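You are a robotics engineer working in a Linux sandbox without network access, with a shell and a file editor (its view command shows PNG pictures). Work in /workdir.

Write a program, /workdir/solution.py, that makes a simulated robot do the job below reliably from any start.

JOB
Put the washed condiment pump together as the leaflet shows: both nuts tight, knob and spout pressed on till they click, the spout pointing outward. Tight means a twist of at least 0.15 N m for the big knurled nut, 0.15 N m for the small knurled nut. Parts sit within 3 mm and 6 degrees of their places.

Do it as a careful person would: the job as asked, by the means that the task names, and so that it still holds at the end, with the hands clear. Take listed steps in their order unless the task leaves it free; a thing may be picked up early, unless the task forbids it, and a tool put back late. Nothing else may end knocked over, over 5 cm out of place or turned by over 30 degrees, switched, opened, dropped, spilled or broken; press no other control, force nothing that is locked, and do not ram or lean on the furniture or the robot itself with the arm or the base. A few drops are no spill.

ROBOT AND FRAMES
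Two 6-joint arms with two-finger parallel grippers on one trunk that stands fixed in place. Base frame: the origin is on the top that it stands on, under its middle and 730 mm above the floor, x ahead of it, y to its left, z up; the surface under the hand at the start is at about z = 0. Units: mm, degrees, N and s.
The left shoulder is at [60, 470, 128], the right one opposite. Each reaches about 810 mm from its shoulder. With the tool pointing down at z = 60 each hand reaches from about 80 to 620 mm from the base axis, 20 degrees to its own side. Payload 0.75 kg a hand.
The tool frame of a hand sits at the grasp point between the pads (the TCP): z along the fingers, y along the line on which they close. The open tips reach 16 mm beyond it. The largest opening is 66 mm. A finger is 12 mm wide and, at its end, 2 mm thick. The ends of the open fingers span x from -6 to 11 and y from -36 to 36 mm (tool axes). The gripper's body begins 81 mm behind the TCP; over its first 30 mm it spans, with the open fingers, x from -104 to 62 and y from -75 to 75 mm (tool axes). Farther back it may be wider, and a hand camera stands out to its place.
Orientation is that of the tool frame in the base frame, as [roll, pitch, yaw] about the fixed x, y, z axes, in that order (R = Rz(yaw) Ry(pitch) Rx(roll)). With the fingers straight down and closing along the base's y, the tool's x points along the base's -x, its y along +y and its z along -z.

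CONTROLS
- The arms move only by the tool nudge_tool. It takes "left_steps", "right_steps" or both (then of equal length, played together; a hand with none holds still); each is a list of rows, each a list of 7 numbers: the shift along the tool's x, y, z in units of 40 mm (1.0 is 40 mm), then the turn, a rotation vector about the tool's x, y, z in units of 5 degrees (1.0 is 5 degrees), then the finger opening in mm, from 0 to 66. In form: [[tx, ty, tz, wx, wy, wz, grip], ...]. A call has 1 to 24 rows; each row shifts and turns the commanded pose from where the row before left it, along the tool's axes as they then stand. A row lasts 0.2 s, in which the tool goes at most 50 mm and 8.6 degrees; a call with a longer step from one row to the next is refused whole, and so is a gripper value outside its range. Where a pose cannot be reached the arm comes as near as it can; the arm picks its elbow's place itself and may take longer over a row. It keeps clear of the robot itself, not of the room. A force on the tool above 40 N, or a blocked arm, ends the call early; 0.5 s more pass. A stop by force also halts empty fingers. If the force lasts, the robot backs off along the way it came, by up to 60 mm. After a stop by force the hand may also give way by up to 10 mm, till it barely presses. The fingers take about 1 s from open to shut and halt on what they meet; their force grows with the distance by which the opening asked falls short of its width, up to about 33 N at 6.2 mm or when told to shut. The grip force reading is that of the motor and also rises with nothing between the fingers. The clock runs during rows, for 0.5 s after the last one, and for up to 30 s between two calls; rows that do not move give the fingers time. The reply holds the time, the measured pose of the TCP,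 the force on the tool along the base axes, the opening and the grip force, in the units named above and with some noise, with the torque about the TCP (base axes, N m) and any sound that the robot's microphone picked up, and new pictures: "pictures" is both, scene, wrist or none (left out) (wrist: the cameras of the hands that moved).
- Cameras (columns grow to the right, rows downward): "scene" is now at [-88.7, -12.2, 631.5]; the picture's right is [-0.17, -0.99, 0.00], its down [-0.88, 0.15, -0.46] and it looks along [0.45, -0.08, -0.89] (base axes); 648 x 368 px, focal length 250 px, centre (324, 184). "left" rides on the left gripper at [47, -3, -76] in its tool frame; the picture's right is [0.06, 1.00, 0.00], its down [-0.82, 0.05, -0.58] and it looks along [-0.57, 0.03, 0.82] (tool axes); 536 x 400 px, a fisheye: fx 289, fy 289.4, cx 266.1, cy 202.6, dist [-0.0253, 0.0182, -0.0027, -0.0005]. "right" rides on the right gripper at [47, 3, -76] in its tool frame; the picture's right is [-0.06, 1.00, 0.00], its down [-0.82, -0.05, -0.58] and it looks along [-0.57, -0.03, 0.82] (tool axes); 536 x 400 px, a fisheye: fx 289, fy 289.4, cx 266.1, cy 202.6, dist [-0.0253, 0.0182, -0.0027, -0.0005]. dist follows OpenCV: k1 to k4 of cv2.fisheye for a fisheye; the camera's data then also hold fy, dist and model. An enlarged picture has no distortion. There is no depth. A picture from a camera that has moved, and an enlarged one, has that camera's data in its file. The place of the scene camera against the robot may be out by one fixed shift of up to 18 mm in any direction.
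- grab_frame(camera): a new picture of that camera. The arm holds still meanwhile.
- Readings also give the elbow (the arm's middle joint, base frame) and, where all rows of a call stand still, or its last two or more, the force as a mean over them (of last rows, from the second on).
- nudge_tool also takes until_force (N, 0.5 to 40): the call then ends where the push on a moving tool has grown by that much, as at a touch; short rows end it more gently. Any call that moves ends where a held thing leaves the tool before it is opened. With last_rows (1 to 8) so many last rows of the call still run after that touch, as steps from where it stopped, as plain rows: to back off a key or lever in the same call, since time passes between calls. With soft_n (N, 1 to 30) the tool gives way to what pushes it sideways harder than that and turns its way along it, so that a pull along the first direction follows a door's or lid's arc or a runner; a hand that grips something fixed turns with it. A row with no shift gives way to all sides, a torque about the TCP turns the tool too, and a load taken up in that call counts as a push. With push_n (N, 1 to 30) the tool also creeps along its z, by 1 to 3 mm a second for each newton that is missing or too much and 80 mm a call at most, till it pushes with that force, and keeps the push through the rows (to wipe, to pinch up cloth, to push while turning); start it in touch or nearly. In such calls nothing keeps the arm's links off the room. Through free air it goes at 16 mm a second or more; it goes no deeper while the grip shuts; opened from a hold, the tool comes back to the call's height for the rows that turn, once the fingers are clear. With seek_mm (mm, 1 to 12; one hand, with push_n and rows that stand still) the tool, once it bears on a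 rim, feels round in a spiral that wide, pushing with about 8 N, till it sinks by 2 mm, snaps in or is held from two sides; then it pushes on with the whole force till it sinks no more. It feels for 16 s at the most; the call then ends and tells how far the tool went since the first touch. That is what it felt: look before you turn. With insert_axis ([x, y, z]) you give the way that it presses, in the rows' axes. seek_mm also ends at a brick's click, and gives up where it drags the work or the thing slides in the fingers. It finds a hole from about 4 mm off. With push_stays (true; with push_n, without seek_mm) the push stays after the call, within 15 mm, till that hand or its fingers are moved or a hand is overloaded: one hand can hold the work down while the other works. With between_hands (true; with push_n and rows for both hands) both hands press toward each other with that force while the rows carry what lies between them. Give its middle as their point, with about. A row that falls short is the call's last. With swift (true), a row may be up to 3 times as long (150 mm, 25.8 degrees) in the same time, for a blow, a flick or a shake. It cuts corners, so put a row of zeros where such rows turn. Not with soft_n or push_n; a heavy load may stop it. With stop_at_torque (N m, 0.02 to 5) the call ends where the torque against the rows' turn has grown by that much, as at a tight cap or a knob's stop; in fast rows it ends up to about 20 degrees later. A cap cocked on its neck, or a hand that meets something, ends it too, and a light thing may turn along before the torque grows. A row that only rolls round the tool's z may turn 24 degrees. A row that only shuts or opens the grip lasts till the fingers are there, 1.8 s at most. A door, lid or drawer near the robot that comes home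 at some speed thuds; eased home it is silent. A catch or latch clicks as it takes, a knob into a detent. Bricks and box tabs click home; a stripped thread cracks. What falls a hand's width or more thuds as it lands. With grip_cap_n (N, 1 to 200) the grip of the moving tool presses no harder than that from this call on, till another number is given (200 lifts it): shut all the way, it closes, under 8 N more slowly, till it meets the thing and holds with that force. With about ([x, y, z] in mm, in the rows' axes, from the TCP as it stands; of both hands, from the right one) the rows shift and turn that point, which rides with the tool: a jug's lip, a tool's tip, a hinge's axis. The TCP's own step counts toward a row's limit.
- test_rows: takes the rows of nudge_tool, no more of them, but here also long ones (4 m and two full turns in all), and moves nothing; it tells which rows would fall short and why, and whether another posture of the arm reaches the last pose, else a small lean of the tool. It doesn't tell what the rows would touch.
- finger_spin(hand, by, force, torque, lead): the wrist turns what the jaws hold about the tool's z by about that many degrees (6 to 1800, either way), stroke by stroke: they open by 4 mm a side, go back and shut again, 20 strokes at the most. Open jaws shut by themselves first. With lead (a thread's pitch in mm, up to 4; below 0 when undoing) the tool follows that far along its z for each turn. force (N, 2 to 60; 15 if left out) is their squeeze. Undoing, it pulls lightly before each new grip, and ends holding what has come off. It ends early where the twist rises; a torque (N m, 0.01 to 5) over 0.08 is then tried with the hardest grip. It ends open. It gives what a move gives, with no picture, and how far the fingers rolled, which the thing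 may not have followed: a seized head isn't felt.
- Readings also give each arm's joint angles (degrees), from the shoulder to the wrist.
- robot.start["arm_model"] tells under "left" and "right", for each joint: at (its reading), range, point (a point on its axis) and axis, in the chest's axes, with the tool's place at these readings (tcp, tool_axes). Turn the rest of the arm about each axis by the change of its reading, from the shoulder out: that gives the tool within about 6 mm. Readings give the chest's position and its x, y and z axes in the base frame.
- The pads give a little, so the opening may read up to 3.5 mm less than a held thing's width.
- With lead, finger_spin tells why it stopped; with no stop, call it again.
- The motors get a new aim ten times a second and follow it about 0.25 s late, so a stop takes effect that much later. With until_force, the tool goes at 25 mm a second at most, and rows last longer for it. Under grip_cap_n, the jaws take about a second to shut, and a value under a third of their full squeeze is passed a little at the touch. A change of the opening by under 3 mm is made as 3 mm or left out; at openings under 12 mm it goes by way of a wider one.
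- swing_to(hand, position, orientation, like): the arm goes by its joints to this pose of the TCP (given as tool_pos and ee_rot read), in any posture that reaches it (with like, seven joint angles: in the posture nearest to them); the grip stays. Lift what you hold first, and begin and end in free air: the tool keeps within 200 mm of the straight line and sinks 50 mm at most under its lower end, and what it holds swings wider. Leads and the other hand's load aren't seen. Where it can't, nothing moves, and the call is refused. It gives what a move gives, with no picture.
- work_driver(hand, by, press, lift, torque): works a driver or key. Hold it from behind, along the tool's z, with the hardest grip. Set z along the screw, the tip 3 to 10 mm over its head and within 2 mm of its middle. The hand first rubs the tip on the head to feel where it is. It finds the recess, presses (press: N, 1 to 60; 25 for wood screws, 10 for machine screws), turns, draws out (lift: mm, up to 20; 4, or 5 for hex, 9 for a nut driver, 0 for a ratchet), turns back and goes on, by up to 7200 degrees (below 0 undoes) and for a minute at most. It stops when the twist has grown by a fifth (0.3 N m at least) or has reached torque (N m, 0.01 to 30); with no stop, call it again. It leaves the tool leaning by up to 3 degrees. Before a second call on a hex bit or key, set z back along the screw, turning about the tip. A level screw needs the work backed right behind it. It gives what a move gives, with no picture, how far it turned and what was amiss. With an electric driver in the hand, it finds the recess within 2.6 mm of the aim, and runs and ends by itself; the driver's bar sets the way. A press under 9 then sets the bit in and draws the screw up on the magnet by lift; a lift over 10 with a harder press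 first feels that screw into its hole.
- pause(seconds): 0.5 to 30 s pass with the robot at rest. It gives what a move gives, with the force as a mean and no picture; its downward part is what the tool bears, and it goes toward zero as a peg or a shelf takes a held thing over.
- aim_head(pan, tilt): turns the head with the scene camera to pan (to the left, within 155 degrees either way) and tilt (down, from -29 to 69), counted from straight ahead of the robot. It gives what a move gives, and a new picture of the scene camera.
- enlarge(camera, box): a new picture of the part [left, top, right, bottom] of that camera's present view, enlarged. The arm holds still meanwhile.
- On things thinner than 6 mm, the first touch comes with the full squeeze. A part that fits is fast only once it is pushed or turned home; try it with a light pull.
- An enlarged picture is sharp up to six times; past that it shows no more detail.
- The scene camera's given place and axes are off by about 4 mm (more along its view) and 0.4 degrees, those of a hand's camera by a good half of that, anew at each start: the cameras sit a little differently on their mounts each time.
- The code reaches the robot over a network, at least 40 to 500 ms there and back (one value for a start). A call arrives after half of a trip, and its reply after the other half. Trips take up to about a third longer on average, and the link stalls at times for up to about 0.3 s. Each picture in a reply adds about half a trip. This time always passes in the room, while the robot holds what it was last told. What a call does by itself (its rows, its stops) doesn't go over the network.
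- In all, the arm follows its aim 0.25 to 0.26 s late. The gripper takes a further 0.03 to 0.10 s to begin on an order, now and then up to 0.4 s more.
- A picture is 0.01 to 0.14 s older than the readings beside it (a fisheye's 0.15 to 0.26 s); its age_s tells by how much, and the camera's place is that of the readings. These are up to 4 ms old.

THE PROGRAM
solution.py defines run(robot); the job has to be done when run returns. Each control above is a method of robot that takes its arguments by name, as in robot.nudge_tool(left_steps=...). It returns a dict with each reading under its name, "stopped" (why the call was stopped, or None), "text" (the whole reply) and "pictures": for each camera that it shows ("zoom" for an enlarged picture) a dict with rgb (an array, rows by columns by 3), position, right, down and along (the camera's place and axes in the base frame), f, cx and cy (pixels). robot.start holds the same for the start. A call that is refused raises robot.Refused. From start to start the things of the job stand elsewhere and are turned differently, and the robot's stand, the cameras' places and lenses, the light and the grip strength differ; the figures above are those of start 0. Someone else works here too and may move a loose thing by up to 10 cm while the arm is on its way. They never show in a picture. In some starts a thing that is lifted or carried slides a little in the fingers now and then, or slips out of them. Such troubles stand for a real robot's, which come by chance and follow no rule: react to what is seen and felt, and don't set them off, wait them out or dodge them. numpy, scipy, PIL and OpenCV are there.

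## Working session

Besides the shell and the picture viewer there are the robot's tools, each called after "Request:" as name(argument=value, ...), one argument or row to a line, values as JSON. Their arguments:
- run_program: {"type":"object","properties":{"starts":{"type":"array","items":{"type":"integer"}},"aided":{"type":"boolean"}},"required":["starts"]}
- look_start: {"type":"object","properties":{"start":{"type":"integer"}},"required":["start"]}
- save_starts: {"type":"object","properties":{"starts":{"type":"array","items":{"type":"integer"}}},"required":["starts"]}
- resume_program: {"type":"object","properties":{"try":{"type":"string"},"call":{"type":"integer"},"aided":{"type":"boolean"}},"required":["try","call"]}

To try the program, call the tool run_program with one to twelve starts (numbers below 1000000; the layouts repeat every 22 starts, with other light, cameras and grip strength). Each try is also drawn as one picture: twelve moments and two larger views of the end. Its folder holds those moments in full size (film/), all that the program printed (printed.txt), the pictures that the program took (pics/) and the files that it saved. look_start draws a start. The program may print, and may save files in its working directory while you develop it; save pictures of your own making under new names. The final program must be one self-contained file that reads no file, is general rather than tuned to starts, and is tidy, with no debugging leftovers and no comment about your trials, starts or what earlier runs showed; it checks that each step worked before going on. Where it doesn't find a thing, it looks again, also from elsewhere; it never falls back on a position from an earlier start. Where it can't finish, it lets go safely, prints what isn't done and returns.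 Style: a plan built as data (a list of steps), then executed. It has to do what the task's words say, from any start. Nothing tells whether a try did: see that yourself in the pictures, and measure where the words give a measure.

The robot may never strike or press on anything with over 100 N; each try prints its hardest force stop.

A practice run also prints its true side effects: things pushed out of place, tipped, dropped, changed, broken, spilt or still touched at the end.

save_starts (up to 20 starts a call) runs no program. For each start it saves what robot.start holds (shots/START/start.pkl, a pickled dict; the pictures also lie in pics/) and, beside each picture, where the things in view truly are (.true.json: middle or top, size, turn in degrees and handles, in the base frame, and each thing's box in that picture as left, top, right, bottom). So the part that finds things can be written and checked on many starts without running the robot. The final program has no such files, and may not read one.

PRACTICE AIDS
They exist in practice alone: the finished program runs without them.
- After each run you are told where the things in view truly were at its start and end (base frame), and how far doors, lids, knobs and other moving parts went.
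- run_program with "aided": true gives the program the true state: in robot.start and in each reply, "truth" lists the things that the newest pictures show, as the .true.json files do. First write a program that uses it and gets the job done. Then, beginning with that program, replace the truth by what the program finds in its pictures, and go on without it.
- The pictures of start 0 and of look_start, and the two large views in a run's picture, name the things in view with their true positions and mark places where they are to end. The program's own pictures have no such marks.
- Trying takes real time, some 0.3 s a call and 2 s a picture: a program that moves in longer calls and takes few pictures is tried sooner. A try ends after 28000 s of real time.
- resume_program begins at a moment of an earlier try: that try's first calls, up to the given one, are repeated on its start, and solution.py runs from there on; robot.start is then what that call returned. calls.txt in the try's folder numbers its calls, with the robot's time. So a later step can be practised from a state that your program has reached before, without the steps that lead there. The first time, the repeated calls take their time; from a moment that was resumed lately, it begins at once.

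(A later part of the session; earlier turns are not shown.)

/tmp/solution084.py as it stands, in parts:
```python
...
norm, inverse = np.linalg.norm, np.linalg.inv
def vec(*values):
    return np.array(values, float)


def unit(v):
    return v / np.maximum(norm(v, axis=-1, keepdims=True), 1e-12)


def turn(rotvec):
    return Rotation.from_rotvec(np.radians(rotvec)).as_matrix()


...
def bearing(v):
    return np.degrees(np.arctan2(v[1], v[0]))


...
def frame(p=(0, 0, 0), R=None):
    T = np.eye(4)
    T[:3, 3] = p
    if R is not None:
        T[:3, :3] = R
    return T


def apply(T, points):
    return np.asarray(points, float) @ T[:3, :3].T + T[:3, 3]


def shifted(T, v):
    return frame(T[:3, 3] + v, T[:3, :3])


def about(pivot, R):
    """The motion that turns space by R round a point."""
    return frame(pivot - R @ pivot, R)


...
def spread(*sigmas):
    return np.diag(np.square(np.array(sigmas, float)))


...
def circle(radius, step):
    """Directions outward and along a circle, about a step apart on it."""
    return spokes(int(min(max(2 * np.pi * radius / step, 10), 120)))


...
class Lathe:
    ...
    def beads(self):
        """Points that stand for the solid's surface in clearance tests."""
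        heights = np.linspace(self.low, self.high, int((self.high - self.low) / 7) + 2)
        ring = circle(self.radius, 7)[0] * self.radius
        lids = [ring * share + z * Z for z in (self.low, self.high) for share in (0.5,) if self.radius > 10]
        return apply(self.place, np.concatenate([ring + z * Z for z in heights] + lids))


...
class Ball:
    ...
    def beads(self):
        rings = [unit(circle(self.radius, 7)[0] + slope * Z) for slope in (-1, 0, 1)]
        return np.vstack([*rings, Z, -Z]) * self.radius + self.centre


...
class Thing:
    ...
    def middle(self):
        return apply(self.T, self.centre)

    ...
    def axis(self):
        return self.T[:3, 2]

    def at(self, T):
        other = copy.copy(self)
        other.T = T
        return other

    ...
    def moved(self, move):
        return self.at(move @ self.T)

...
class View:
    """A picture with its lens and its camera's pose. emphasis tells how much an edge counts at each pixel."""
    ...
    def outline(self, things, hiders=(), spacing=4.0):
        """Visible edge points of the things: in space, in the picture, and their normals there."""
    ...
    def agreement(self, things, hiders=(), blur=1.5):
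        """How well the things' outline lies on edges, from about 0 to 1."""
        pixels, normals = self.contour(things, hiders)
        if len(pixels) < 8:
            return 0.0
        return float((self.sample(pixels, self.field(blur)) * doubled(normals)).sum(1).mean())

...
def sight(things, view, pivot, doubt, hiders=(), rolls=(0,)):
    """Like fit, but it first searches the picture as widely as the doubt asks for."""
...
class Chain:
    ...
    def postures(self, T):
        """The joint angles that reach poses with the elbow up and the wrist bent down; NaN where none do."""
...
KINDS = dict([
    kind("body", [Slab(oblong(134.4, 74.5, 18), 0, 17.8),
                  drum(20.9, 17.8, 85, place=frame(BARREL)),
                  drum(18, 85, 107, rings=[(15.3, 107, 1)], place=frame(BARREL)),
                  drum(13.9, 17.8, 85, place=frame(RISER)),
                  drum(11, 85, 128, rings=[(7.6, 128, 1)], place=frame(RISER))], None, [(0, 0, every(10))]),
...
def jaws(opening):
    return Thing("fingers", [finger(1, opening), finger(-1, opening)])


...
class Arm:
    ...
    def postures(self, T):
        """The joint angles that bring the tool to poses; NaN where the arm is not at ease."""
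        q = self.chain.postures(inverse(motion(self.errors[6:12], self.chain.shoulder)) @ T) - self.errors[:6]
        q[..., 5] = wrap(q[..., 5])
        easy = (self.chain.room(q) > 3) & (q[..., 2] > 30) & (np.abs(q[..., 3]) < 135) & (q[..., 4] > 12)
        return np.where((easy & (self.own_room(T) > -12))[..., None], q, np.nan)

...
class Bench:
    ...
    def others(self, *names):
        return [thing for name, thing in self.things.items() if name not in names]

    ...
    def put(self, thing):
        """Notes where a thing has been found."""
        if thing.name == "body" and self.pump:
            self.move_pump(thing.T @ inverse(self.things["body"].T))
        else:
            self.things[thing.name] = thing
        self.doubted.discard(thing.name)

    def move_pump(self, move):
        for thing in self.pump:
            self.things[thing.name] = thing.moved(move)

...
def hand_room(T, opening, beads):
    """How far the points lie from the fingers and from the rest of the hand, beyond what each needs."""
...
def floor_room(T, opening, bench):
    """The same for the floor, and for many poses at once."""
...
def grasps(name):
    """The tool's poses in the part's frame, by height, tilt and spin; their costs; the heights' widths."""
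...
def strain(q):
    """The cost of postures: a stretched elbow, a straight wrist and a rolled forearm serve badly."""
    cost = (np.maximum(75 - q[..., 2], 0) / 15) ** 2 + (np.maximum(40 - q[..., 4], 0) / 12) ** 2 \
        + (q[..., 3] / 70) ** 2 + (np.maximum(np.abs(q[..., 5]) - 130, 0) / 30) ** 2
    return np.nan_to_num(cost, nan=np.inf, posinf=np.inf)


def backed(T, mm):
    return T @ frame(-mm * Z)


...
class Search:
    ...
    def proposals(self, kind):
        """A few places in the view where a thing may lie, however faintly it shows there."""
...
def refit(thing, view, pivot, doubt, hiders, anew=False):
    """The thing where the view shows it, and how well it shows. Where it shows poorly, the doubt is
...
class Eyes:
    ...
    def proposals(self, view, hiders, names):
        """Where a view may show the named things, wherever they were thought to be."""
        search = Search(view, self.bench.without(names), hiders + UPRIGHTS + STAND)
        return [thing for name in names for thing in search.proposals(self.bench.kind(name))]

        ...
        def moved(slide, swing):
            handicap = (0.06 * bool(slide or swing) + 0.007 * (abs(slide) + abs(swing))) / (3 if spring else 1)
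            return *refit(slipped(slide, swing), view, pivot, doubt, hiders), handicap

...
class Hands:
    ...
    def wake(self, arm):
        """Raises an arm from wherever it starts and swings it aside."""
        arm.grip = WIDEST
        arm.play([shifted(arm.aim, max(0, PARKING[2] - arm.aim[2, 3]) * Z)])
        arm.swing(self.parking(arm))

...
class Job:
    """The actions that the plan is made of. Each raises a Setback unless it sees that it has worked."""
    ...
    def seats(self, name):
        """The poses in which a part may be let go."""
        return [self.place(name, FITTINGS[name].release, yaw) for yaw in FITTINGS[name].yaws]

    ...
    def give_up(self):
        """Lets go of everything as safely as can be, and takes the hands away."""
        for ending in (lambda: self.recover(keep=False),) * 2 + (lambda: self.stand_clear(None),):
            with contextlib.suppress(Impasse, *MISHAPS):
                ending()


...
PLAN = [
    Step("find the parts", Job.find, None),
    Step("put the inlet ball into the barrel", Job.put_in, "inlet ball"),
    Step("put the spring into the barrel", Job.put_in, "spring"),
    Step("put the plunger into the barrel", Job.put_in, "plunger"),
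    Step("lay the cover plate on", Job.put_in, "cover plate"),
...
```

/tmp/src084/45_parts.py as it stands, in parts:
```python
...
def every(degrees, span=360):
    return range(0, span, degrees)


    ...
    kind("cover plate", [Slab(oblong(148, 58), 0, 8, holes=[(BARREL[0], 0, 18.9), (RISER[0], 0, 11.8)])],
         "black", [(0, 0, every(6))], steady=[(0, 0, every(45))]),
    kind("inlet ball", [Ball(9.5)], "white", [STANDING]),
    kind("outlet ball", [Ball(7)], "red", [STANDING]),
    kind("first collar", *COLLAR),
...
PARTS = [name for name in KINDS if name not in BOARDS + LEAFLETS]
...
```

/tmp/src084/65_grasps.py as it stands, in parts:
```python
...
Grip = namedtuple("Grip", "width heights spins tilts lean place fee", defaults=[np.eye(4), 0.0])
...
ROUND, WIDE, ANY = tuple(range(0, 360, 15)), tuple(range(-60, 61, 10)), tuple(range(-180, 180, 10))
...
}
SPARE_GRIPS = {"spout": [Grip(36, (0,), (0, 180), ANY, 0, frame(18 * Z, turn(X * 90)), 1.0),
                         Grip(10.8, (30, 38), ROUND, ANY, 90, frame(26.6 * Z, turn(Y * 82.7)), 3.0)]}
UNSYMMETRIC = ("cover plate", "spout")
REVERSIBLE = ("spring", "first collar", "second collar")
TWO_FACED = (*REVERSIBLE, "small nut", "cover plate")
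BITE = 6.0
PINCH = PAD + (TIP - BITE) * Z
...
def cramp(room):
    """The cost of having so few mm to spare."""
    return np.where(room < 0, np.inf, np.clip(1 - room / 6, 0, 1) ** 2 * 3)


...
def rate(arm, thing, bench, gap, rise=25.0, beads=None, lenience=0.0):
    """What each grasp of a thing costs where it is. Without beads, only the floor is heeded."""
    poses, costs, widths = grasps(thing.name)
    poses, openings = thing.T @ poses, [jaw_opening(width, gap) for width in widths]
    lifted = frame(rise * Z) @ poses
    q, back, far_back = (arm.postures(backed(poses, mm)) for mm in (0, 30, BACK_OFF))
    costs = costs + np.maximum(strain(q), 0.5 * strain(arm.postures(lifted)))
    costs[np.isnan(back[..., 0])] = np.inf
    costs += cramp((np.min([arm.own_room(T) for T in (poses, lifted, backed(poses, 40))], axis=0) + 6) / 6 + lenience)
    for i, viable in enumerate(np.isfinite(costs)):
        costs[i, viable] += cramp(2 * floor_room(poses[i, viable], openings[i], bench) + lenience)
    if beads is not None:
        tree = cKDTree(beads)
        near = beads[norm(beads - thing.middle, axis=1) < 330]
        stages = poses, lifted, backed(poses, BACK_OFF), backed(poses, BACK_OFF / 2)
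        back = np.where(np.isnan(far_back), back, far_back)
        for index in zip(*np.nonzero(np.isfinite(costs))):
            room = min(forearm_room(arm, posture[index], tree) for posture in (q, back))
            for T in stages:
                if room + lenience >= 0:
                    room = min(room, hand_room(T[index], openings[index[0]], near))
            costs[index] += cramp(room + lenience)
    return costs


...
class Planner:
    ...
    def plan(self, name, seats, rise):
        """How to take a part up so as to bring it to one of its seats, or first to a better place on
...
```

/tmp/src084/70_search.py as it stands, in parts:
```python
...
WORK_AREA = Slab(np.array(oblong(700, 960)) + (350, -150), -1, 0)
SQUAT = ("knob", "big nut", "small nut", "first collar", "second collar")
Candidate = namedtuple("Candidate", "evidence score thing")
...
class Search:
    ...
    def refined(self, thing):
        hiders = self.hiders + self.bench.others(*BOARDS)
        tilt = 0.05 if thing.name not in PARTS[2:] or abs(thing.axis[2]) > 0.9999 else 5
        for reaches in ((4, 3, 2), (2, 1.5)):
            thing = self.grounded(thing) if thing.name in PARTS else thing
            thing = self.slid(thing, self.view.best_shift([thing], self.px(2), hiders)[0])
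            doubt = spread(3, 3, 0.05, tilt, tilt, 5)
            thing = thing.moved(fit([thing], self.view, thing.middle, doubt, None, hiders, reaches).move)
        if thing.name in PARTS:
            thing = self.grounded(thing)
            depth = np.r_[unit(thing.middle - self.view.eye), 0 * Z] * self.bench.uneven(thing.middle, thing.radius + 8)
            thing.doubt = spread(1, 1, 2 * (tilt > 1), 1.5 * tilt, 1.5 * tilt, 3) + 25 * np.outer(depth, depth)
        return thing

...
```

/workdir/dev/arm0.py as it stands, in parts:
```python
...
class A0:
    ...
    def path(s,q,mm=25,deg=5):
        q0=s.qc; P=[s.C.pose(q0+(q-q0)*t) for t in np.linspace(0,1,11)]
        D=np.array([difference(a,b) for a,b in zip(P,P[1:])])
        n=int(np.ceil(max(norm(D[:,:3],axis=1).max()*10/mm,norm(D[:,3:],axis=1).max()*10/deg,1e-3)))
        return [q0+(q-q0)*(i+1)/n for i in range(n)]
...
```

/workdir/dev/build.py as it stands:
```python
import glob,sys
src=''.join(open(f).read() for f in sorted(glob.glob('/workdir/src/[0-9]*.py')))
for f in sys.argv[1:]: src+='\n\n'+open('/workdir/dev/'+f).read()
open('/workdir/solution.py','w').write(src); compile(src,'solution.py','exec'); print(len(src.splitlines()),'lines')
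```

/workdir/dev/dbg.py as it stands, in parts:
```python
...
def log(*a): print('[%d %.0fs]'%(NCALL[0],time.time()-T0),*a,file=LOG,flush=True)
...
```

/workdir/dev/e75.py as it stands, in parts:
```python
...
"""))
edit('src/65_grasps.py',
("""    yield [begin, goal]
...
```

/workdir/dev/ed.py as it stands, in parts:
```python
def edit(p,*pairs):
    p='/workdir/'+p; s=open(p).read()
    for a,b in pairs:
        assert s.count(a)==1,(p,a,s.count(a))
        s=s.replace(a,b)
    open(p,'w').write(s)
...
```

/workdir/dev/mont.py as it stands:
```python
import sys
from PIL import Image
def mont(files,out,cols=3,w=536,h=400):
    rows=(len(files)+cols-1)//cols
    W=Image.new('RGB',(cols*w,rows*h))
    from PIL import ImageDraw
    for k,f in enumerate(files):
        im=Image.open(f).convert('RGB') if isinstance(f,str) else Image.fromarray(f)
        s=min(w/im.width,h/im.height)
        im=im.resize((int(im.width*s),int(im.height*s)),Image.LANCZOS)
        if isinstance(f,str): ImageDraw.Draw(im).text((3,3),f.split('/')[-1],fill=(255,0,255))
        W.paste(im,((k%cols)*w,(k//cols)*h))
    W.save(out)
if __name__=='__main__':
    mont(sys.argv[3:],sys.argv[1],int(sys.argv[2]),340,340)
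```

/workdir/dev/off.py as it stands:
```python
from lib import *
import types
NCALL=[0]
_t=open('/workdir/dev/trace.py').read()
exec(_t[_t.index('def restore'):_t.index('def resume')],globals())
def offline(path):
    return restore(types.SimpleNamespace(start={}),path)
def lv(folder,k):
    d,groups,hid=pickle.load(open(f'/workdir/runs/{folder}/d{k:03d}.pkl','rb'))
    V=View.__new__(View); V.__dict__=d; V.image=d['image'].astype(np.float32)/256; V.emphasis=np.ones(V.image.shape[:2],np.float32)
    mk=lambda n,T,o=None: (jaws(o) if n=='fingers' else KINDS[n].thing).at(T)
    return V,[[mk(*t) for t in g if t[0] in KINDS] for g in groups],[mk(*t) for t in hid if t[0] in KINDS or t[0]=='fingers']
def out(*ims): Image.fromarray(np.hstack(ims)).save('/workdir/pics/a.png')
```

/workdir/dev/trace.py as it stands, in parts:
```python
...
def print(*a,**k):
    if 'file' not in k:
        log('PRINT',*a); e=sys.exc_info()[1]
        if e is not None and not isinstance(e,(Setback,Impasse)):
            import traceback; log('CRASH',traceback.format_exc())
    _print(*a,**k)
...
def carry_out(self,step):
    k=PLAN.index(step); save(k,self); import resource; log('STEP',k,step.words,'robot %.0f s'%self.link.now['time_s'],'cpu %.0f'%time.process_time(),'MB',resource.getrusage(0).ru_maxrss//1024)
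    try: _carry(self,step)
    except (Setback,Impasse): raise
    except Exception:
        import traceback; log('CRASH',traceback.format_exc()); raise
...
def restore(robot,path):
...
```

View /workdir/pics/a.png

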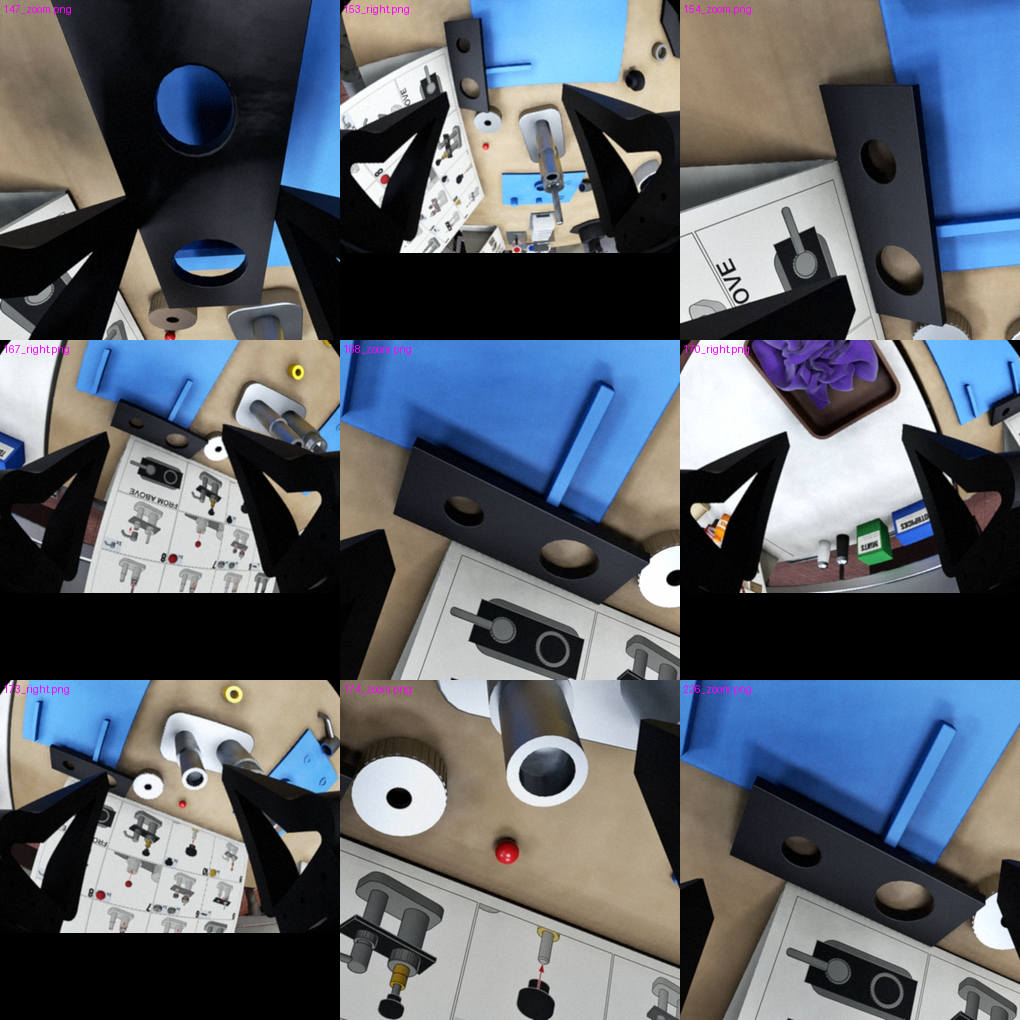

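```bash
cd /workdir/dev; cat lib.py | head -20; cat ../runs/084_start5502/pics/154_zoom.json | head -c 600; cat > t_plate.py <<'E'
from off import *
import json
F='/workdir/runs/084_start5502/pics/'
def load(n):
    d=json.load(open(F+n+'.json')); d['rgb']=np.array(Image.open(F+n+'.png').convert('RGB')); return View(d)
J=offline('081_start4402/state_4.pkl'); B=J.bench
print({t.name:t.middle.round(0) for t in B.others()})
fing=J.arm.fingers
ims=[]
for whole,zoom in (('153_right','154_zoom'),('167_right','168_zoom'),('225_right','226_zoom')):
    V,W=load(whole),load(zoom)
    tool=V.T@inverse(J.arm.mount); f=jaws(66).at(tool)
    things=B.others('spring','cover plate')
    m=sight(things,V,V.eye,spread(8,8,8,2,2,2),[f],range(-6,7,3)); back=inverse(m.move); V.T=back@V.T; W.T=back@W.T; f=f.moved(back)
    m=sight(things,V,V.eye,spread(3,3,3,1,1,1),[f]); back=inverse(m.move); V.T=back@V.T; W.T=back@W.T; f=f.moved(back)
    print(whole,'cal %.2f'%m.share)
    P=J.eyes.proposals(V,[f],['cover plate'])
    hid=[f]+B.others('cover plate')
    best=None
    for p in P:
        print(' prop',p.middle.round(0),'%.0f'%bearing(p.T[:3,0]),'%.2f'%V.agreement([p],hid))
        for yaw in (0,180):
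          for roll in (0,-16,16):
            w=p.at(p.T@about(p.centre,turn(Z*yaw)@turn(X*roll))); w=w.at(shifted(w.T,unit(W.eye-w.middle)*29*abs(np.sin(np.radians(roll)))))
            tilt=.3 if not roll else 4
            s,a=refit(w,W,w.middle,spread(2,2,.6+.1*tilt,tilt,tilt,3),hid,True)
            print('    ',yaw,roll,'%.2f'%a,s.middle.round(0),s.axis.round(2))
            if best is None or a>best[1]: best=s,a
    im=np.clip(W.image,0,255).astype(np.uint8).copy()
    if best:
        for q in W.outline([best[0]],hid,6)[1]: cv2.circle(im,(int(q[0]),int(q[1])),1,(255,0,255),-1)
        pickle.dump(best[0].T,open('/tmp/plate_%s.pkl'%zoom,'wb'))
    ims.append(cv2.resize(im,(450,450)))
out(*ims)
E
OMP_NUM_THREADS=1 python t_plate.py
```

```text
import glob, pickle, json, sys, os, time
for _f in sorted(glob.glob('/workdir/src/[0-9]*.py')):
    exec(compile(open(_f).read(), _f, 'exec'), globals())
from PIL import Image
sys.path.insert(0,'/workdir/dev')
from mont import mont
np.set_printoptions(precision=2,suppress=True,linewidth=170)
def draw(view, things, hiders=(), up=1, crop=None, color=(255,0,255), spacing=4.0, base=None):
    im=np.clip(view.image,0,255).astype(np.uint8) if base is None else base
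    _,px,_=view.outline(things,hiders,spacing)
    o=np.zeros(2)
    if crop is not None and len(px):
        lo=np.maximum(px.min(0)-crop,0).astype(int); hi=(px.max(0)+crop).astype(int)
        im=im[lo[1]:hi[1],lo[0]:hi[0]]; o=lo
    im=cv2.resize(im,None,fx=up,fy=up,interpolation=cv2.INTER_CUBIC)
    for p in px:
        q=((p-o+0.5)*up-0.5)*16
        cv2.circle(im,(int(q[0]),int(q[1])),14,color,-1,cv2.LINE_AA,4)
    return im
def survey_rec(s):
{"position": [427.9, -429.6, 263.1], "right": [-0.9998, -0.0059, 0.0185], "down": [0.0079, 0.7518, 0.6593], "along": [-0.0178, 0.6594, -0.7516], "f": 618.0, "cx": 482.9, "cy": 565.0, "age_s": 0.235}{'first leaflet': array([593., 543., 131.]), 'second leaflet': array([ 599., -163.,  131.]), 'peg board': array([355.,  30.,  16.]), 'drying board': array([ 354., -393.,   10.]), 'body': array([ 363., -184.,   63.]), 'cover plate': array([ 429., -390.,   24.]), 'small nut': array([ 152., -371.,    7.]), 'first collar': array([ 181., -169.,    8.]), 'second collar': array([ 282., -195.,    8.]), 'big nut': array([ 468., -236.,   11.]), 'outlet ball': array([ 483., -164.,    7.]), 'spout': array([211.,  -8.,  15.]), 'knob': array([ 208., -311.,   21.]), 'inlet ball': array([ 356., -152.,   27.]), 'spring': array([ 356., -152.,   46.]), 'plunger': array([ 356., -152.,  124.])}
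153_right cal 0.59
 prop [ 488. -335.   12.] -94 0.39
     0 0 0.34 [ 488. -335.   13.] [ 0. -0.  1.]
     0 -16 0.48 [ 486. -335.   14.] [ 0.18 -0.    0.98]
     0 16 0.25 [ 486. -335.   17.] [-0.34 -0.08  0.94]
     180 0 0.24 [ 488. -335.    9.] [-0. -0.  1.]
     180 -16 0.23 [ 483. -335.   18.] [-0.34  0.03  0.94]
     180 16 0.40 [ 483. -342.   29.] [0.27 0.04 0.96]
167_right cal 0.67
 prop [ 475. -340.   24.] 84 0.27
     0 0 0.17 [ 475. -339.   23.] [0. 0. 1.]
     0 -16 0.17 [ 474. -336.   26.] [-0.24  0.02  0.97]
     0 16 0.34 [ 479. -341.   33.] [0.29 0.05 0.96]
     180 0 0.21 [ 474. -338.   24.] [ 0. -0.  1.]
     180 -16 0.31 [ 472. -339.   31.] [0.28 0.05 0.96]
     180 16 0.22 [ 470. -343.   33.] [-0.25  0.09  0.96]
225_right cal 0.66
 prop [ 472. -334.   24.] -91 0.31
     0 0 0.24 [ 473. -334.   24.] [ 0. -0.  1.]
     0 -16 0.20 [ 472. -342.   32.] [0.28 0.   0.96]
     0 16 0.23 [ 470. -338.   32.] [-0.29 -0.03  0.96]
     180 0 0.24 [ 473. -334.   24.] [ 0. -0.  1.]
     180 -16 0.22 [ 471. -334.   33.] [-0.33  0.07  0.94]
     180 16 0.27 [ 473. -334.   32.] [ 0.3  -0.02  0.96]
```

```bash
cd /workdir/dev; cat > t_plate2.py <<'E'
exec(open('t_plate.py').read().split('ims=[]')[0])
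ims=[]
for whole,zoom in (('153_right','154_zoom'),('167_right','168_zoom'),('225_right','226_zoom')):
    V,W=load(whole),load(zoom)
    tool=V.T@inverse(J.arm.mount); f=jaws(66).at(tool)
    things=B.others('spring','cover plate',*B.fitted)
    for d,r in ((spread(8,8,8,2,2,2),range(-6,7,3)),(spread(3,3,3,1,1,1),(0,))):
        m=sight(things,V,V.eye,d,[f],r); back=inverse(m.move); V.T=back@V.T; W.T=back@W.T; f=f.moved(back)
    hid=[f]+B.others('cover plate'); best=None
    for roll in (0,-8,-12,-16,-20,-24):
        w=KINDS['cover plate'].thing; w=w.at(frame(vec(486,-335,14),turn(Z*-92)@turn(X*roll))@frame(-w.centre))
        s,a=refit(w,W,w.middle,spread(2,2,1,4,4,3),hid,True)
        print(whole,'%.2f'%m.share,roll,'%.2f'%a,s.middle.round(0),s.axis.round(2))
        if best is None or a>best[1]: best=s,a
    im=np.clip(W.image,0,255).astype(np.uint8).copy()
    for q in W.outline([best[0]],hid,6)[1]: cv2.circle(im,(int(q[0]),int(q[1])),1,(255,0,255),-1)
    pickle.dump(best[0].T,open('/tmp/plate_%s.pkl'%zoom,'wb'))
    ims.append(cv2.resize(im,(500,500)))
out(*ims)
E
OMP_NUM_THREADS=1 python t_plate2.py; grep -h "close_look cover plate" ../runs/079_*/log.txt | awk '{print $6}' | tr '\n' ' '; echo; grep -h "close_look cover plate" ../runs/081_*/log.txt | awk '{print $6}' | tr '\n' ' '
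```

```text
{'first leaflet': array([593., 543., 131.]), 'second leaflet': array([ 599., -163.,  131.]), 'peg board': array([355.,  30.,  16.]), 'drying board': array([ 354., -393.,   10.]), 'body': array([ 363., -184.,   63.]), 'cover plate': array([ 429., -390.,   24.]), 'small nut': array([ 152., -371.,    7.]), 'first collar': array([ 181., -169.,    8.]), 'second collar': array([ 282., -195.,    8.]), 'big nut': array([ 468., -236.,   11.]), 'outlet ball': array([ 483., -164.,    7.]), 'spout': array([211.,  -8.,  15.]), 'knob': array([ 208., -311.,   21.]), 'inlet ball': array([ 356., -152.,   27.]), 'spring': array([ 356., -152.,   46.]), 'plunger': array([ 356., -152.,  124.])}
153_right 0.59 0 0.42 [ 487. -335.   14.] [0.01 0.03 1.  ]
153_right 0.59 -8 0.49 [ 488. -335.   14.] [0.22 0.02 0.98]
153_right 0.59 -12 0.75 [ 486. -334.   13.] [ 0.36 -0.01  0.93]
153_right 0.59 -16 0.74 [ 486. -335.   13.] [ 0.36 -0.01  0.93]
153_right 0.59 -20 0.74 [ 486. -335.   13.] [ 0.36 -0.01  0.93]
153_right 0.59 -24 0.74 [ 486. -335.   13.] [ 0.36 -0.01  0.93]
167_right 0.67 0 0.36 [ 486. -335.   14.] [-0.01 -0.04  1.  ]
167_right 0.67 -8 0.34 [ 489. -335.   15.] [ 0.18 -0.07  0.98]
167_right 0.67 -12 0.36 [ 488. -334.   14.] [ 0.22 -0.02  0.98]
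167_right 0.67 -16 0.70 [ 486. -335.   16.] [ 0.36 -0.01  0.93]
167_right 0.67 -20 0.70 [ 486. -334.   15.] [ 0.35 -0.01  0.93]
167_right 0.67 -24 0.70 [ 486. -334.   15.] [ 0.35 -0.01  0.93]
225_right 0.72 0 0.35 [ 485. -335.   14.] [-0.    0.03  1.  ]
225_right 0.72 -8 0.35 [ 488. -335.   15.] [ 0.18 -0.08  0.98]
225_right 0.72 -12 0.35 [ 488. -335.   14.] [ 0.21 -0.03  0.98]
225_right 0.72 -16 0.68 [ 485. -335.   15.] [ 0.35 -0.01  0.94]
225_right 0.72 -20 0.68 [ 485. -335.   15.] [ 0.35 -0.01  0.94]
225_right 0.72 -24 0.68 [ 485. -335.   15.] [ 0.35 -0.01  0.94]
0.81 0.72 0.72 0.64 0.77 0.69 0.71 0.64 0.74 0.67 0.72 0.68 0.74 0.62 0.80 0.67 0.76 0.66 0.78 0.75 
0.75 0.64 0.82 0.48 0.20 0.83 0.82 0.74 0.77 0.73 0.86 0.84 0.82 0.81 0.76 0.69 0.86 0.45 0.83 0.84 0.78 0.73 0.71 0.85 0.84 0.87 0.85 0.78 0.69 0.78 0.86 0.86 0.76 0.77 0.71 0.84 0.81 0.86 0.76 0.73 0.65 0.83 0.80 0.78 0.74 0.69 0.90 0.91 0.86 0.84 0.73 
```

View /workdir/pics/a.png

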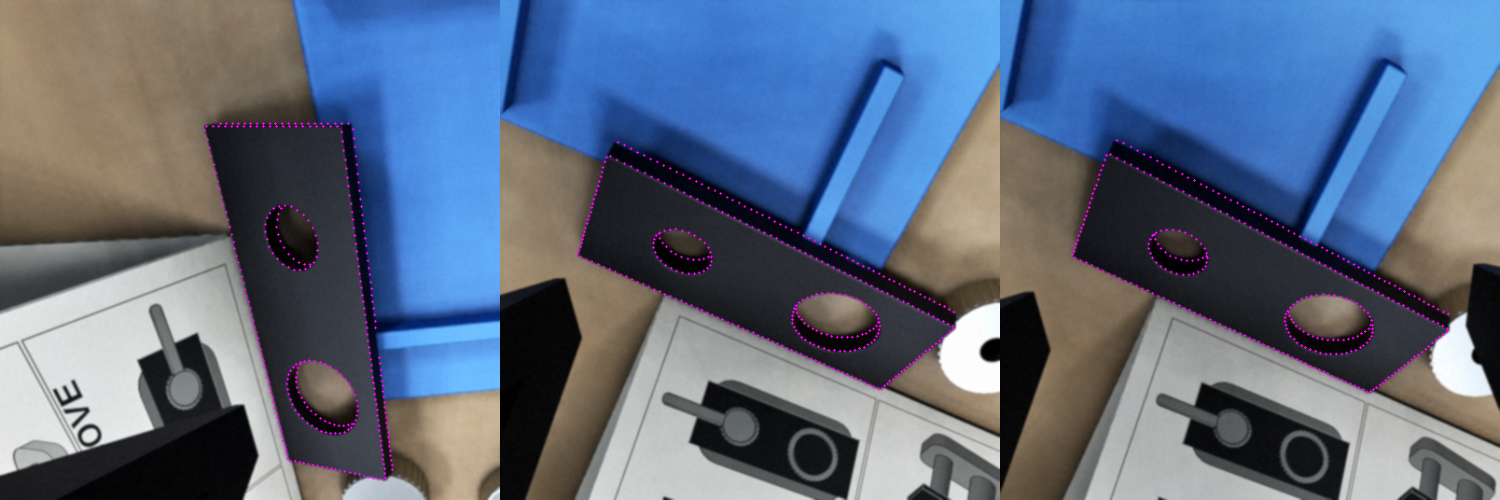

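```bash
cd /workdir; python - <<'E'
import sys; sys.path.insert(0,'/workdir/dev')
from ed import edit
edit('src/45_parts.py',
('''         "black", [(0, 0, every(6))], steady=[(0, 0, every(45))]),
''','''         "black", [(0, 0, every(6))],
         [(spin, pitch, every(8)) for spin in (90, -90) for pitch in (11, 22)], [(0, 0, every(45))]),
'''))
edit('src/70_search.py',
('''SQUAT = ("knob", "big nut",''','''SQUAT = ("cover plate", "knob", "big nut",'''),
('''thing.name not in PARTS[2:] or''','''thing.name not in PARTS[1:] or'''))
edit('src/65_grasps.py',
('''SPARE_GRIPS = {"spout": [Grip(36, (0,), (0, 180), ANY, 0, frame(18 * Z, turn(X * 90)), 1.0),
                         Grip(10.8, (30, 38), ROUND, ANY, 90, frame(26.6 * Z, turn(Y * 82.7)), 3.0)]}
''','''SPARE_GRIPS = {
    "spout": [Grip(36, (0,), (0, 180), ANY, 0, frame(18 * Z, turn(X * 90)), 1.0),
              Grip(10.8, (30, 38), ROUND, ANY, 90, frame(26.6 * Z, turn(Y * 82.7)), 3.0)],
    "cover plate": [Grip(58, (7, 9.5), (0, 180), WIDE, 0, frame(x * X), 3 + abs(x) / 20) for x in (0, -50, 50)],
}
'''))
E
cd dev; cat > t_plate3.py <<'E'
exec(open('t_plate.py').read().split('ims=[]')[0])
for whole,zoom in (('153_right','154_zoom'),('167_right','168_zoom'),('225_right','226_zoom')):
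    V,W=load(whole),load(zoom)
    tool=V.T@inverse(J.arm.mount); f=jaws(66).at(tool)
    things=B.others('spring','cover plate',*B.fitted)
    for d,r in ((spread(8,8,8,2,2,2),range(-6,7,3)),(spread(3,3,3,1,1,1),(0,))):
        m=sight(things,V,V.eye,d,[f],r); back=inverse(m.move); V.T=back@V.T; W.T=back@W.T; f=f.moved(back)
    hid=[f]+B.others('cover plate'); t=time.process_time()
    for p in J.eyes.proposals(V,[f],['cover plate']):
        tilt=.3 if abs(p.axis[2])>.9995 else 4
        s,a=refit(p,W,p.middle,spread(2,2,.6+.1*tilt,tilt,tilt,3),hid,True)
        print(whole,'%.0fs'%(time.process_time()-t),p.middle.round(0),p.axis.round(2),'%.0f'%bearing(p.T[:3,0]),'-> %.2f'%a,s.middle.round(0),s.axis.round(2))
B.put(KINDS['cover plate'].thing.at(pickle.load(open('/tmp/plate_154_zoom.pkl','rb'))))
for len_ in range(5):
    J.planner.lenience=len_; t=time.process_time()
    c,d=J.planner.plan('cover plate',J.seats('cover plate'),107)
    print(len_,'%.0fs'%(time.process_time()-t),c.cost,d, c.arm and (c.arm.side,c.opening,apply(c.grasp,PINCH).round(1),c.grasp[:3,2].round(2),c.goal[:3,3]))
E
OMP_NUM_THREADS=1 python t_plate3.py; cat det2.py
```

```text
{'first leaflet': array([593., 543., 131.]), 'second leaflet': array([ 599., -163.,  131.]), 'peg board': array([355.,  30.,  16.]), 'drying board': array([ 354., -393.,   10.]), 'body': array([ 363., -184.,   63.]), 'cover plate': array([ 429., -390.,   24.]), 'small nut': array([ 152., -371.,    7.]), 'first collar': array([ 181., -169.,    8.]), 'second collar': array([ 282., -195.,    8.]), 'big nut': array([ 468., -236.,   11.]), 'outlet ball': array([ 483., -164.,    7.]), 'spout': array([211.,  -8.,  15.]), 'knob': array([ 208., -311.,   21.]), 'inlet ball': array([ 356., -152.,   27.]), 'spring': array([ 356., -152.,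   46.]), 'plunger': array([ 356., -152.,  124.])}
153_right 1s [ 485. -335.   15.] [ 0.38 -0.01  0.93] -92 -> 0.75 [ 486. -334.   13.] [ 0.36 -0.01  0.93]
167_right 2s [ 486. -335.   14.] [ 0.35 -0.02  0.94] -91 -> 0.70 [ 486. -335.   16.] [ 0.36 -0.01  0.93]
225_right 2s [ 485. -335.   14.] [ 0.35 -0.01  0.94] -92 -> 0.68 [ 485. -335.   16.] [ 0.35 -0.01  0.94]
0 0s inf True None
1 0s inf True None
2 0s inf True None
3 0s inf True None
4 0s inf True None
from t52 import *
import det
def one(run):
    s=int(run.split('start')[1]); V,M=views(run); B=Bench(); ts=[time.time()]
    S=Search(V,B,UPRIGHTS+STAND); S.heed_table(); S.find([KINDS[n] for n in LEAFLETS],.22); S=Search(M,B,UPRIGHTS+STAND)
    for names,sure in ((BOARDS,.35),(['body'],.35),(PARTS[1:9],.6),(PARTS[1:],.35)): S.find([KINDS[n] for n in B.lost(names)],sure); ts.append(time.time())
    det.report(run,B,M,survey_rec(s%22)[2] if s%22<20 else [],np.diff(ts))
for r in sys.argv[1:]: one(r)
```

```bash
cd /workdir/dev; grep -n "def jaws" -A16 ../src/*; grep -n "^HAND\|^TIP\|^PAD\|^EDGE" -A3 ../src/* | head -30; cat > t_plate4.py <<'E'
from off import *
J=offline('081_start4402/state_4.pkl'); B=J.bench
B.put(KINDS['cover plate'].thing.at(pickle.load(open('/tmp/plate_154_zoom.pkl','rb')))); th=B.things['cover plate']
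print('low',th.beads()[:,2].min())
poses,costs,w=grasps('cover plate'); P=th.T@poses; beads=B.beads('cover plate'); arm=J.arm
for i in range(len(P)):
  for j in range(0,13,2):
    for k in range(2):
        T=P[i,j,k]; q=arm.postures(T)
        if np.isnan(q).any(): continue
        hr=min(hand_room(x,66,beads) for x in (T,backed(T,55),shifted(T,25*Z)))
        if hr>-12: print(i,WIDE[j],k,apply(poses[i,j,k],PINCH).round(1),'c %.1f floor %.1f hand %.1f strain %.1f'%(costs[i,j,k],floor_room(T[None],66,B)[0],hr,strain(q)),T[:3,2].round(2))
E
OMP_NUM_THREADS=1 python t_plate4.py
```

```text
../src/50_arm.py:28:def jaws(opening):
../src/50_arm.py-29-    return Thing("fingers", [finger(1, opening), finger(-1, opening)])
../src/50_arm.py-30-
../src/50_arm.py-31-
../src/50_arm.py-32-def row(step, grip):
../src/50_arm.py-33-    """A row for this step of the tool, rounded as the robot rounds it, and the step that it then is."""
../src/50_arm.py-34-    shift, twist = np.round(step[:3, 3], 1), np.round(rotvec_of(step[:3, :3]), 2)
../src/50_arm.py-35-    return [*(shift / 40).tolist(), *(twist / 5).tolist(), grip], frame(shift, turn(twist))
../src/50_arm.py-36-
../src/50_arm.py-37-
../src/50_arm.py-38-class Link:
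../src/50_arm.py-39-    """The robot's controls, its latest readings, and how many snaps it has heard."""
../src/50_arm.py-40-
../src/50_arm.py-41-    def __init__(self, robot):
../src/50_arm.py-42-        self.robot, self.now, self.snaps = robot, robot.start, 0
../src/50_arm.py-43-
../src/50_arm.py-44-    def __call__(self, control, **arguments):
../src/50_arm.py:10:TIP = 16.5
../src/50_arm.py:11:PAD, EDGE = vec(2, 0, 0), vec(8.5, 0, 0)
../src/50_arm.py-12-WIDEST = 66.0
../src/50_arm.py:13:HAND = [block((-18, 18), (-75, 75), (-100, -76)), block((-110, -60), (-28, 28), (-135, -98)),
../src/50_arm.py-14-        block((38, 62), (-14, 14), (-94, -68)), block((-62, 45), (-22, 22), (-130, -84)),
../src/50_arm.py-15-        block((-35, 35), (-32, 32), (-210, -130))]
../src/50_arm.py-16-
low -1.4515557121502294
0 -60 0 [0. 0. 4.] c 5.8 floor -44.4 hand -9.7 strain 0.7 [-0.15  0.87 -0.46]
0 -40 0 [0. 0. 4.] c 2.6 floor -9.3 hand -10.8 strain 0.4 [-0.26  0.65 -0.71]
0 40 1 [0. 0. 4.] c 2.6 floor -9.6 hand -10.9 strain 0.4 [-0.26  0.65 -0.71]
0 60 1 [0. 0. 4.] c 5.8 floor -11.2 hand -9.3 strain 0.7 [-0.15  0.87 -0.46]
1 -60 0 [0. 0. 8.] c 6.5 floor -40.7 hand -9.8 strain 0.7 [-0.15  0.87 -0.46]
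1 -40 0 [0. 0. 8.] c 3.3 floor -5.5 hand -11.1 strain 0.4 [-0.26  0.65 -0.71]
1 40 1 [0. 0. 8.] c 3.3 floor -5.8 hand -11.6 strain 0.4 [-0.26  0.65 -0.71]
1 60 1 [0. 0. 8.] c 6.5 floor -7.5 hand -10.1 strain 0.7 [-0.15  0.87 -0.46]
2 -60 0 [0. 0. 7.] c 8.8 floor -41.6 hand -9.7 strain 0.7 [-0.15  0.87 -0.46]
2 -40 0 [0. 0. 7.] c 5.6 floor -6.5 hand -11.0 strain 0.4 [-0.26  0.65 -0.71]
2 40 1 [0. 0. 7.] c 5.6 floor -6.8 hand -11.5 strain 0.4 [-0.26  0.65 -0.71]
2 60 1 [0. 0. 7.] c 8.8 floor -8.4 hand -10.0 strain 0.7 [-0.15  0.87 -0.46]
3 -60 0 [0.  0.  9.5] c 9.5 floor -39.3 hand -10.2 strain 0.7 [-0.15  0.87 -0.46]
3 -40 0 [0.  0.  9.5] c 6.3 floor -4.1 hand -11.6 strain 0.4 [-0.26  0.65 -0.71]
3 40 1 [0.  0.  9.5] c 6.3 floor -4.4 hand -11.7 strain 0.4 [-0.26  0.65 -0.71]
3 60 1 [0.  0.  9.5] c 9.5 floor -6.1 hand -10.2 strain 0.7 [-0.15  0.87 -0.46]
6 -60 0 [50.  0.  7.] c 11.3 floor -41.8 hand 4.0 strain 0.7 [-0.15  0.87 -0.46]
6 -40 0 [50.  0.  7.] c 8.1 floor -6.6 hand 4.6 strain 0.3 [-0.26  0.65 -0.71]
6 -20 0 [50.  0.  7.] c 6.1 floor -5.9 hand 5.2 strain 0.1 [-0.33  0.35 -0.87]
6 0 0 [50.  0.  7.] c 5.5 floor -4.3 hand -11.2 strain 0.0 [-0.36  0.01 -0.93]
6 20 1 [50.  0.  7.] c 6.1 floor -6.1 hand 5.5 strain 0.1 [-0.33  0.35 -0.87]
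6 40 1 [50.  0.  7.] c 8.1 floor -6.9 hand 4.9 strain 0.3 [-0.26  0.65 -0.71]
6 60 1 [50.  0.  7.] c 11.3 floor -8.6 hand 4.0 strain 0.7 [-0.15  0.87 -0.46]
7 -60 0 [50.   0.   9.5] c 12.0 floor -39.5 hand 5.2 strain 0.6 [-0.15  0.87 -0.46]
7 -40 0 [50.   0.   9.5] c 8.8 floor -4.3 hand 3.6 strain 0.3 [-0.26  0.65 -0.71]
7 -20 0 [50.   0.   9.5] c 6.8 floor -3.6 hand 5.0 strain 0.1 [-0.33  0.35 -0.87]
7 0 0 [50.   0.   9.5] c 6.2 floor -2.0 hand -11.1 strain 0.0 [-0.36  0.01 -0.93]
7 20 1 [50.   0.   9.5] c 6.8 floor -3.7 hand 5.4 strain 0.1 [-0.33  0.35 -0.87]
7 40 1 [50.   0.   9.5] c 8.8 floor -4.6 hand 3.9 strain 0.3 [-0.26  0.65 -0.71]
7 60 1 [50.   0.   9.5] c 12.0 floor -6.2 hand 5.2 strain 0.7 [-0.15  0.87 -0.46]
```

```bash
cd /workdir; sed -n 36,135p src/50_arm.py; sed -n '123,131p' runs/084_start5502/calls.txt; python - <<'E'
import sys; sys.path.insert(0,'/workdir/dev')
from ed import edit
edit('src/65_grasps.py',('cramp(2 * floor_room(poses[i, viable], openings[i], bench) + lenience)','cramp(2 * (floor_room(poses[i, viable], openings[i], bench) + lenience))'))
E
cd dev; OMP_NUM_THREADS=1 python t_plate3.py | tail -5
```

```text
class Link:
    """The robot's controls, its latest readings, and how many snaps it has heard."""

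    def __init__(self, robot):
        self.robot, self.now, self.snaps = robot, robot.start, 0

    def __call__(self, control, **arguments):
        try:
            reply = getattr(self.robot, control)(**arguments)
        except self.robot.Refused as refusal:
            raise Setback(f"the robot refused a move ({refusal})") from refusal
        self.now = {**self.now, **reply}
        self.snaps += "snap" in reply["text"]
        return reply


class Arm:
    """errors holds the offsets of the joints, of the arm's base and of the camera's mount, as the
    camera has shown them so far. lag is how far the joints' aims lie from where they come to rest.
    adrift: a move was cut short, so that the aim is known only roughly till the next swing."""

    def __init__(self, link, side):
        self.link, self.side = link, side
        start = link.robot.start
        self.chain = Chain(start["arm_model"][side], start["chest position"])
        self.aim, self.adrift = self.read_pose, True
        self.lag = vec(0, -0.5, -0.5, 0, 0.1, 0)
        self.grip = min(WIDEST, self.width)
        self.lens = View(start["pictures"][side])
        self.mount = inverse(self.read_pose) @ self.lens.told
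        self.errors = np.zeros(18)
        self.doubt = spread(1.5, 1.5, 1.5, 3, 3, 3, 5, 5, 5, 0.3, 0.3, 0.3, 2.5, 2.5, 2.5, 0.3, 0.3, 0.3)
        self.held = None

    def reading(self, name):
        return np.array(self.link.now[f"{self.side}_{name}"], float)

    @property
    def width(self):
        return float(self.reading("width"))

    @property
    def read_pose(self):
        return frame(self.reading("tool_pos"), Rotation.from_euler("xyz", self.reading("ee_rot"), True).as_matrix())

    @property
    def q(self):
        """The joint angles, made finer by the tool's reading."""
        q = self.reading("joint angles")[JOINTS] * self.chain.signs
        weight = vec(1, 1, 1, 1.4, 1.4, 1.4) * 0.7
        J = self.chain.jacobian(q) * weight[:, None]
        return q + np.linalg.solve(J.T @ J + np.eye(6), J.T @ (difference(self.read_pose, self.chain.pose(q)) * weight))

    def pose_at(self, q, errors=None):
        errors = self.errors if errors is None else errors
        return motion(errors[6:12], self.chain.shoulder) @ self.chain.pose(q + errors[:6])

    def camera_at(self, q, errors=None):
        errors = self.errors if errors is None else errors
        return self.pose_at(q, errors) @ self.mount @ motion(errors[12:], 0 * Z)

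    @property
    def tool(self):
        return self.pose_at(self.q)

    @property
    def fingers(self):
        return jaws(round(self.width)).at(self.tool)

    @property
    def load(self):
        """The held thing, in the base frame."""
        return self.held.moved(self.tool)

    def own_room(self, T):
        """About how far the hand is, in these poses, from where the robot holds it off its own body."""
        balls = KNUCKLES[:, :3] @ np.swapaxes(T[..., :3, :3], -1, -2) + T[..., None, :3, 3]
        rooms = []
        for foot, way, radius in ((self.chain.shoulder * (1, 1, 0), 53 * Z, 109), (0 * Z, 44 * Z, 53),
                                  (22 * X, vec(-189, 0, 560), 27)):
            along = np.clip((balls - foot) @ way / (way @ way), 0, 1)
            rooms.append((norm(balls - foot - along[..., None] * way, axis=-1) - KNUCKLES[:, 3] - radius).min(-1))
        return np.min(rooms, axis=0)

    def postures(self, T):
        """The joint angles that bring the tool to poses; NaN where the arm is not at ease."""
        q = self.chain.postures(inverse(motion(self.errors[6:12], self.chain.shoulder)) @ T) - self.errors[:6]
        q[..., 5] = wrap(q[..., 5])
        easy = (self.chain.room(q) > 3) & (q[..., 2] > 30) & (np.abs(q[..., 3]) < 135) & (q[..., 4] > 12)
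        return np.where((easy & (self.own_room(T) > -12))[..., None], q, np.nan)

    def line(self, q, T, mm=10.0):
        """Joint angles along the straight way from posture q to a pose, or None."""
        begin = self.pose_at(q)
        way = difference(T, begin)
        count = int(max(norm(way[:3]) / mm, norm(way[3:]) / 5)) + 1
        path = self.postures(np.array([between(begin, T, (k + 1) / count) for k in range(count)]))
        return list(path) if (np.abs(np.diff([q, *path], axis=0)) < 25).all() else None
123 278.8 s nudge_tool
124 280.7 s nudge_tool
125 280.9 s enlarge
126 284.3 s nudge_tool
127 285.3 s nudge_tool
128 286.3 s swing_to
129 288.3 s nudge_tool
130 288.6 s grab_frame
131 290.2 s enlarge
0 0s inf True None
1 0s inf True None
2 0s inf True None
3 1s 21.703233405983447 False ('right', 66, array([50. ,  0. ,  9.5]), array([-0.17,  0.  , -0.98]), array([ 240., -120.,    0.]))
4 1s 19.31875064208188 False ('right', 66, array([50. ,  0. ,  9.5]), array([-0.17,  0.  , -0.98]), array([ 240., -120.,    0.]))
```

Request:
save_starts(
  starts=[5502],
)

```text
shots/5502: start.pkl, pics/000_scene.true.json, pics/000_right.true.json, pics/000_left.true.json
```

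```bash
cd /workdir; cat > dev/p44.py <<'E'
def run(robot):
    import types
    s0=pickle.load(open('/workdir/shots/5502/start.pkl','rb')); now=robot.start
    robot.start={**s0,**{k:v for k,v in now.items() if k!='pictures'}}
    J=Job(robot); O=restore(types.SimpleNamespace(start={}),'081_start4402/state_4.pkl')
    for a in J.hands.arms:
        a.mount=inverse(frame(np.array(s0[a.side+'_tool_pos']),Rotation.from_euler('xyz',s0[a.side+'_ee_rot'],True).as_matrix()))@a.lens.told
    B=J.bench; B.things=O.bench.things; B.fitted=O.bench.fitted; B.clutter=O.bench.clutter; B.doubted={'cover plate'}
    B.move_pump(frame((2.5,-1,0))); B.put(B.things['cover plate'].at(shifted(B.things['cover plate'].T,vec(20,20,-20)))); B.doubted={'cover plate'}
    for a in J.hands.arms: J.hands.wake(a)
    for step in PLAN[4:6]:
        try: J.carry_out(step)
        except Impasse as e: log('IMPASSE',e); J.give_up(); return
E
python dev/build.py dbg.py trace.py p44.py; cd dev; (OMP_NUM_THREADS=1 timeout 900 python det2.py 084_start5500 084_start5504 084_start5506 084_start5508 084_start5510 084_start5512 084_start5514 084_start5516 084_start5518 084_start5502 > /tmp/det.txt 2>&1 &)
```

```text
2846 lines
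```

Request:
resume_program(
  try="084_start5502",
  call=128,
)

```text
start 5502: the program ran to its end; ended at 518 s after 127 calls; force stops 0; side effects: none; picture: runs/086_start5502/film.png
truly, at the start (base frame, mm): pump body middle [366.0, -185.0, 64.0], turned -77.0 degrees; inlet ball middle [336.0, -35.0, 18.0], turned 162.0 degrees; outlet ball middle [483.0, -164.0, 7.0], turned -165.0 degrees; spring middle [82.0, -18.0, 29.0], turned -61.0 degrees; plunger middle [415.0, -142.0, 11.0], turned 33.0 degrees; cover plate middle [429.0, -390.0, 24.0], turned -88.0 degrees; portion collar middle [181.0, -170.0, 8.0], turned -103.0 degrees; portion collar middle [282.0, -195.0, 8.0], turned -121.0 degrees; big knurled nut middle [468.0, -236.0, 11.0], turned 14.0 degrees; small knurled nut middle [152.0, -372.0, 7.0], turned -37.0 degrees; plunger knob middle [210.0, -313.0, 19.0], turned -88.0 degrees; pump spout middle [214.0, -9.0, 13.0], turned -114.0 degrees; divider middle [334.0, 380.0, 36.0], turned -90.0 degrees; divider middle [334.0, 347.0, 36.0], turned -90.0 degrees; dispenser lid middle [439.0, 540.0, 18.0], turned -90.0 degrees; drying board middle [355.0, -393.0, 10.0], turned -88.0 degrees
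truly, at the end (base frame, mm): pump body middle [366.0, -185.0, 64.0], turned -77.0 degrees; inlet ball middle [360.0, -151.0, 28.0], turned -154.0 degrees; outlet ball middle [483.0, -164.0, 7.0], turned -165.0 degrees; plunger middle [359.0, -153.0, 125.0], turned -173.0 degrees; cover plate middle [366.0, -186.0, 89.0], turned -77.0 degrees; portion collar middle [181.0, -170.0, 8.0], turned -103.0 degrees; portion collar middle [283.0, -194.0, 8.0], turned -121.0 degrees; big knurled nut middle [468.0, -235.0, 11.0], turned 14.0 degrees; small knurled nut middle [374.0, -222.0, 106.0], turned -38.0 degrees; plunger knob middle [210.0, -313.0, 19.0], turned -88.0 degrees; pump spout middle [214.0, -9.0, 13.0], turned -114.0 degrees; leaflet middle [614.0, -163.0, 133.0], turned -91.0 degrees; drying board middle [355.0, -393.0, 10.0], turned -88.0 degrees; divider middle [334.0, 380.0, 36.0], turned -90.0 degrees; label dispenser middle [304.0, 540.0, 35.0], turned -90.0 degrees; divider middle [334.0, 347.0, 36.0], turned -90.0 degrees
lay the cover plate on: there is little room to take hold of the cover plate
lay the cover plate on: there is little room to take hold of the cover plate
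lay the cover plate on: there is little room to take hold of the cover plate
```

```bash
cd /workdir; cat /tmp/det.txt | cut -c1-330; grep -v -e TEXT -e ' cal ' -e '^.[0-9]* [0-9]*s. go ' runs/085_start5502/log.txt | cut -c1-200 | head -90
```

```text
Traceback (most recent call last):
  File "/workdir/dev/det2.py", line 8, in <module>
    for r in sys.argv[1:]: one(r)
                           ~~~^^^
  File "/workdir/dev/det2.py", line 4, in one
    s=int(run.split('start')[1]); V,M=views(run); B=Bench(); ts=[time.time()]
                                      ~~~~~^^^^^
  File "/workdir/dev/t52.py", line 7, in views
    T=pickle.load(open(f'/workdir/runs/{run}/state_1.pkl','rb'))['head']; return View(sc,T),View(mosaic_of(sc,zs),T)
                  ~~~~^^^^^^^^^^^^^^^^^^^^^^^^^^^^^^^^^^^^^^^^^
FileNotFoundError: [Errno 2] No such file or directory: '/workdir/runs/084_start5500/state_1.pkl'grep: runs/085_start5502/log.txt: No such file or directory
```

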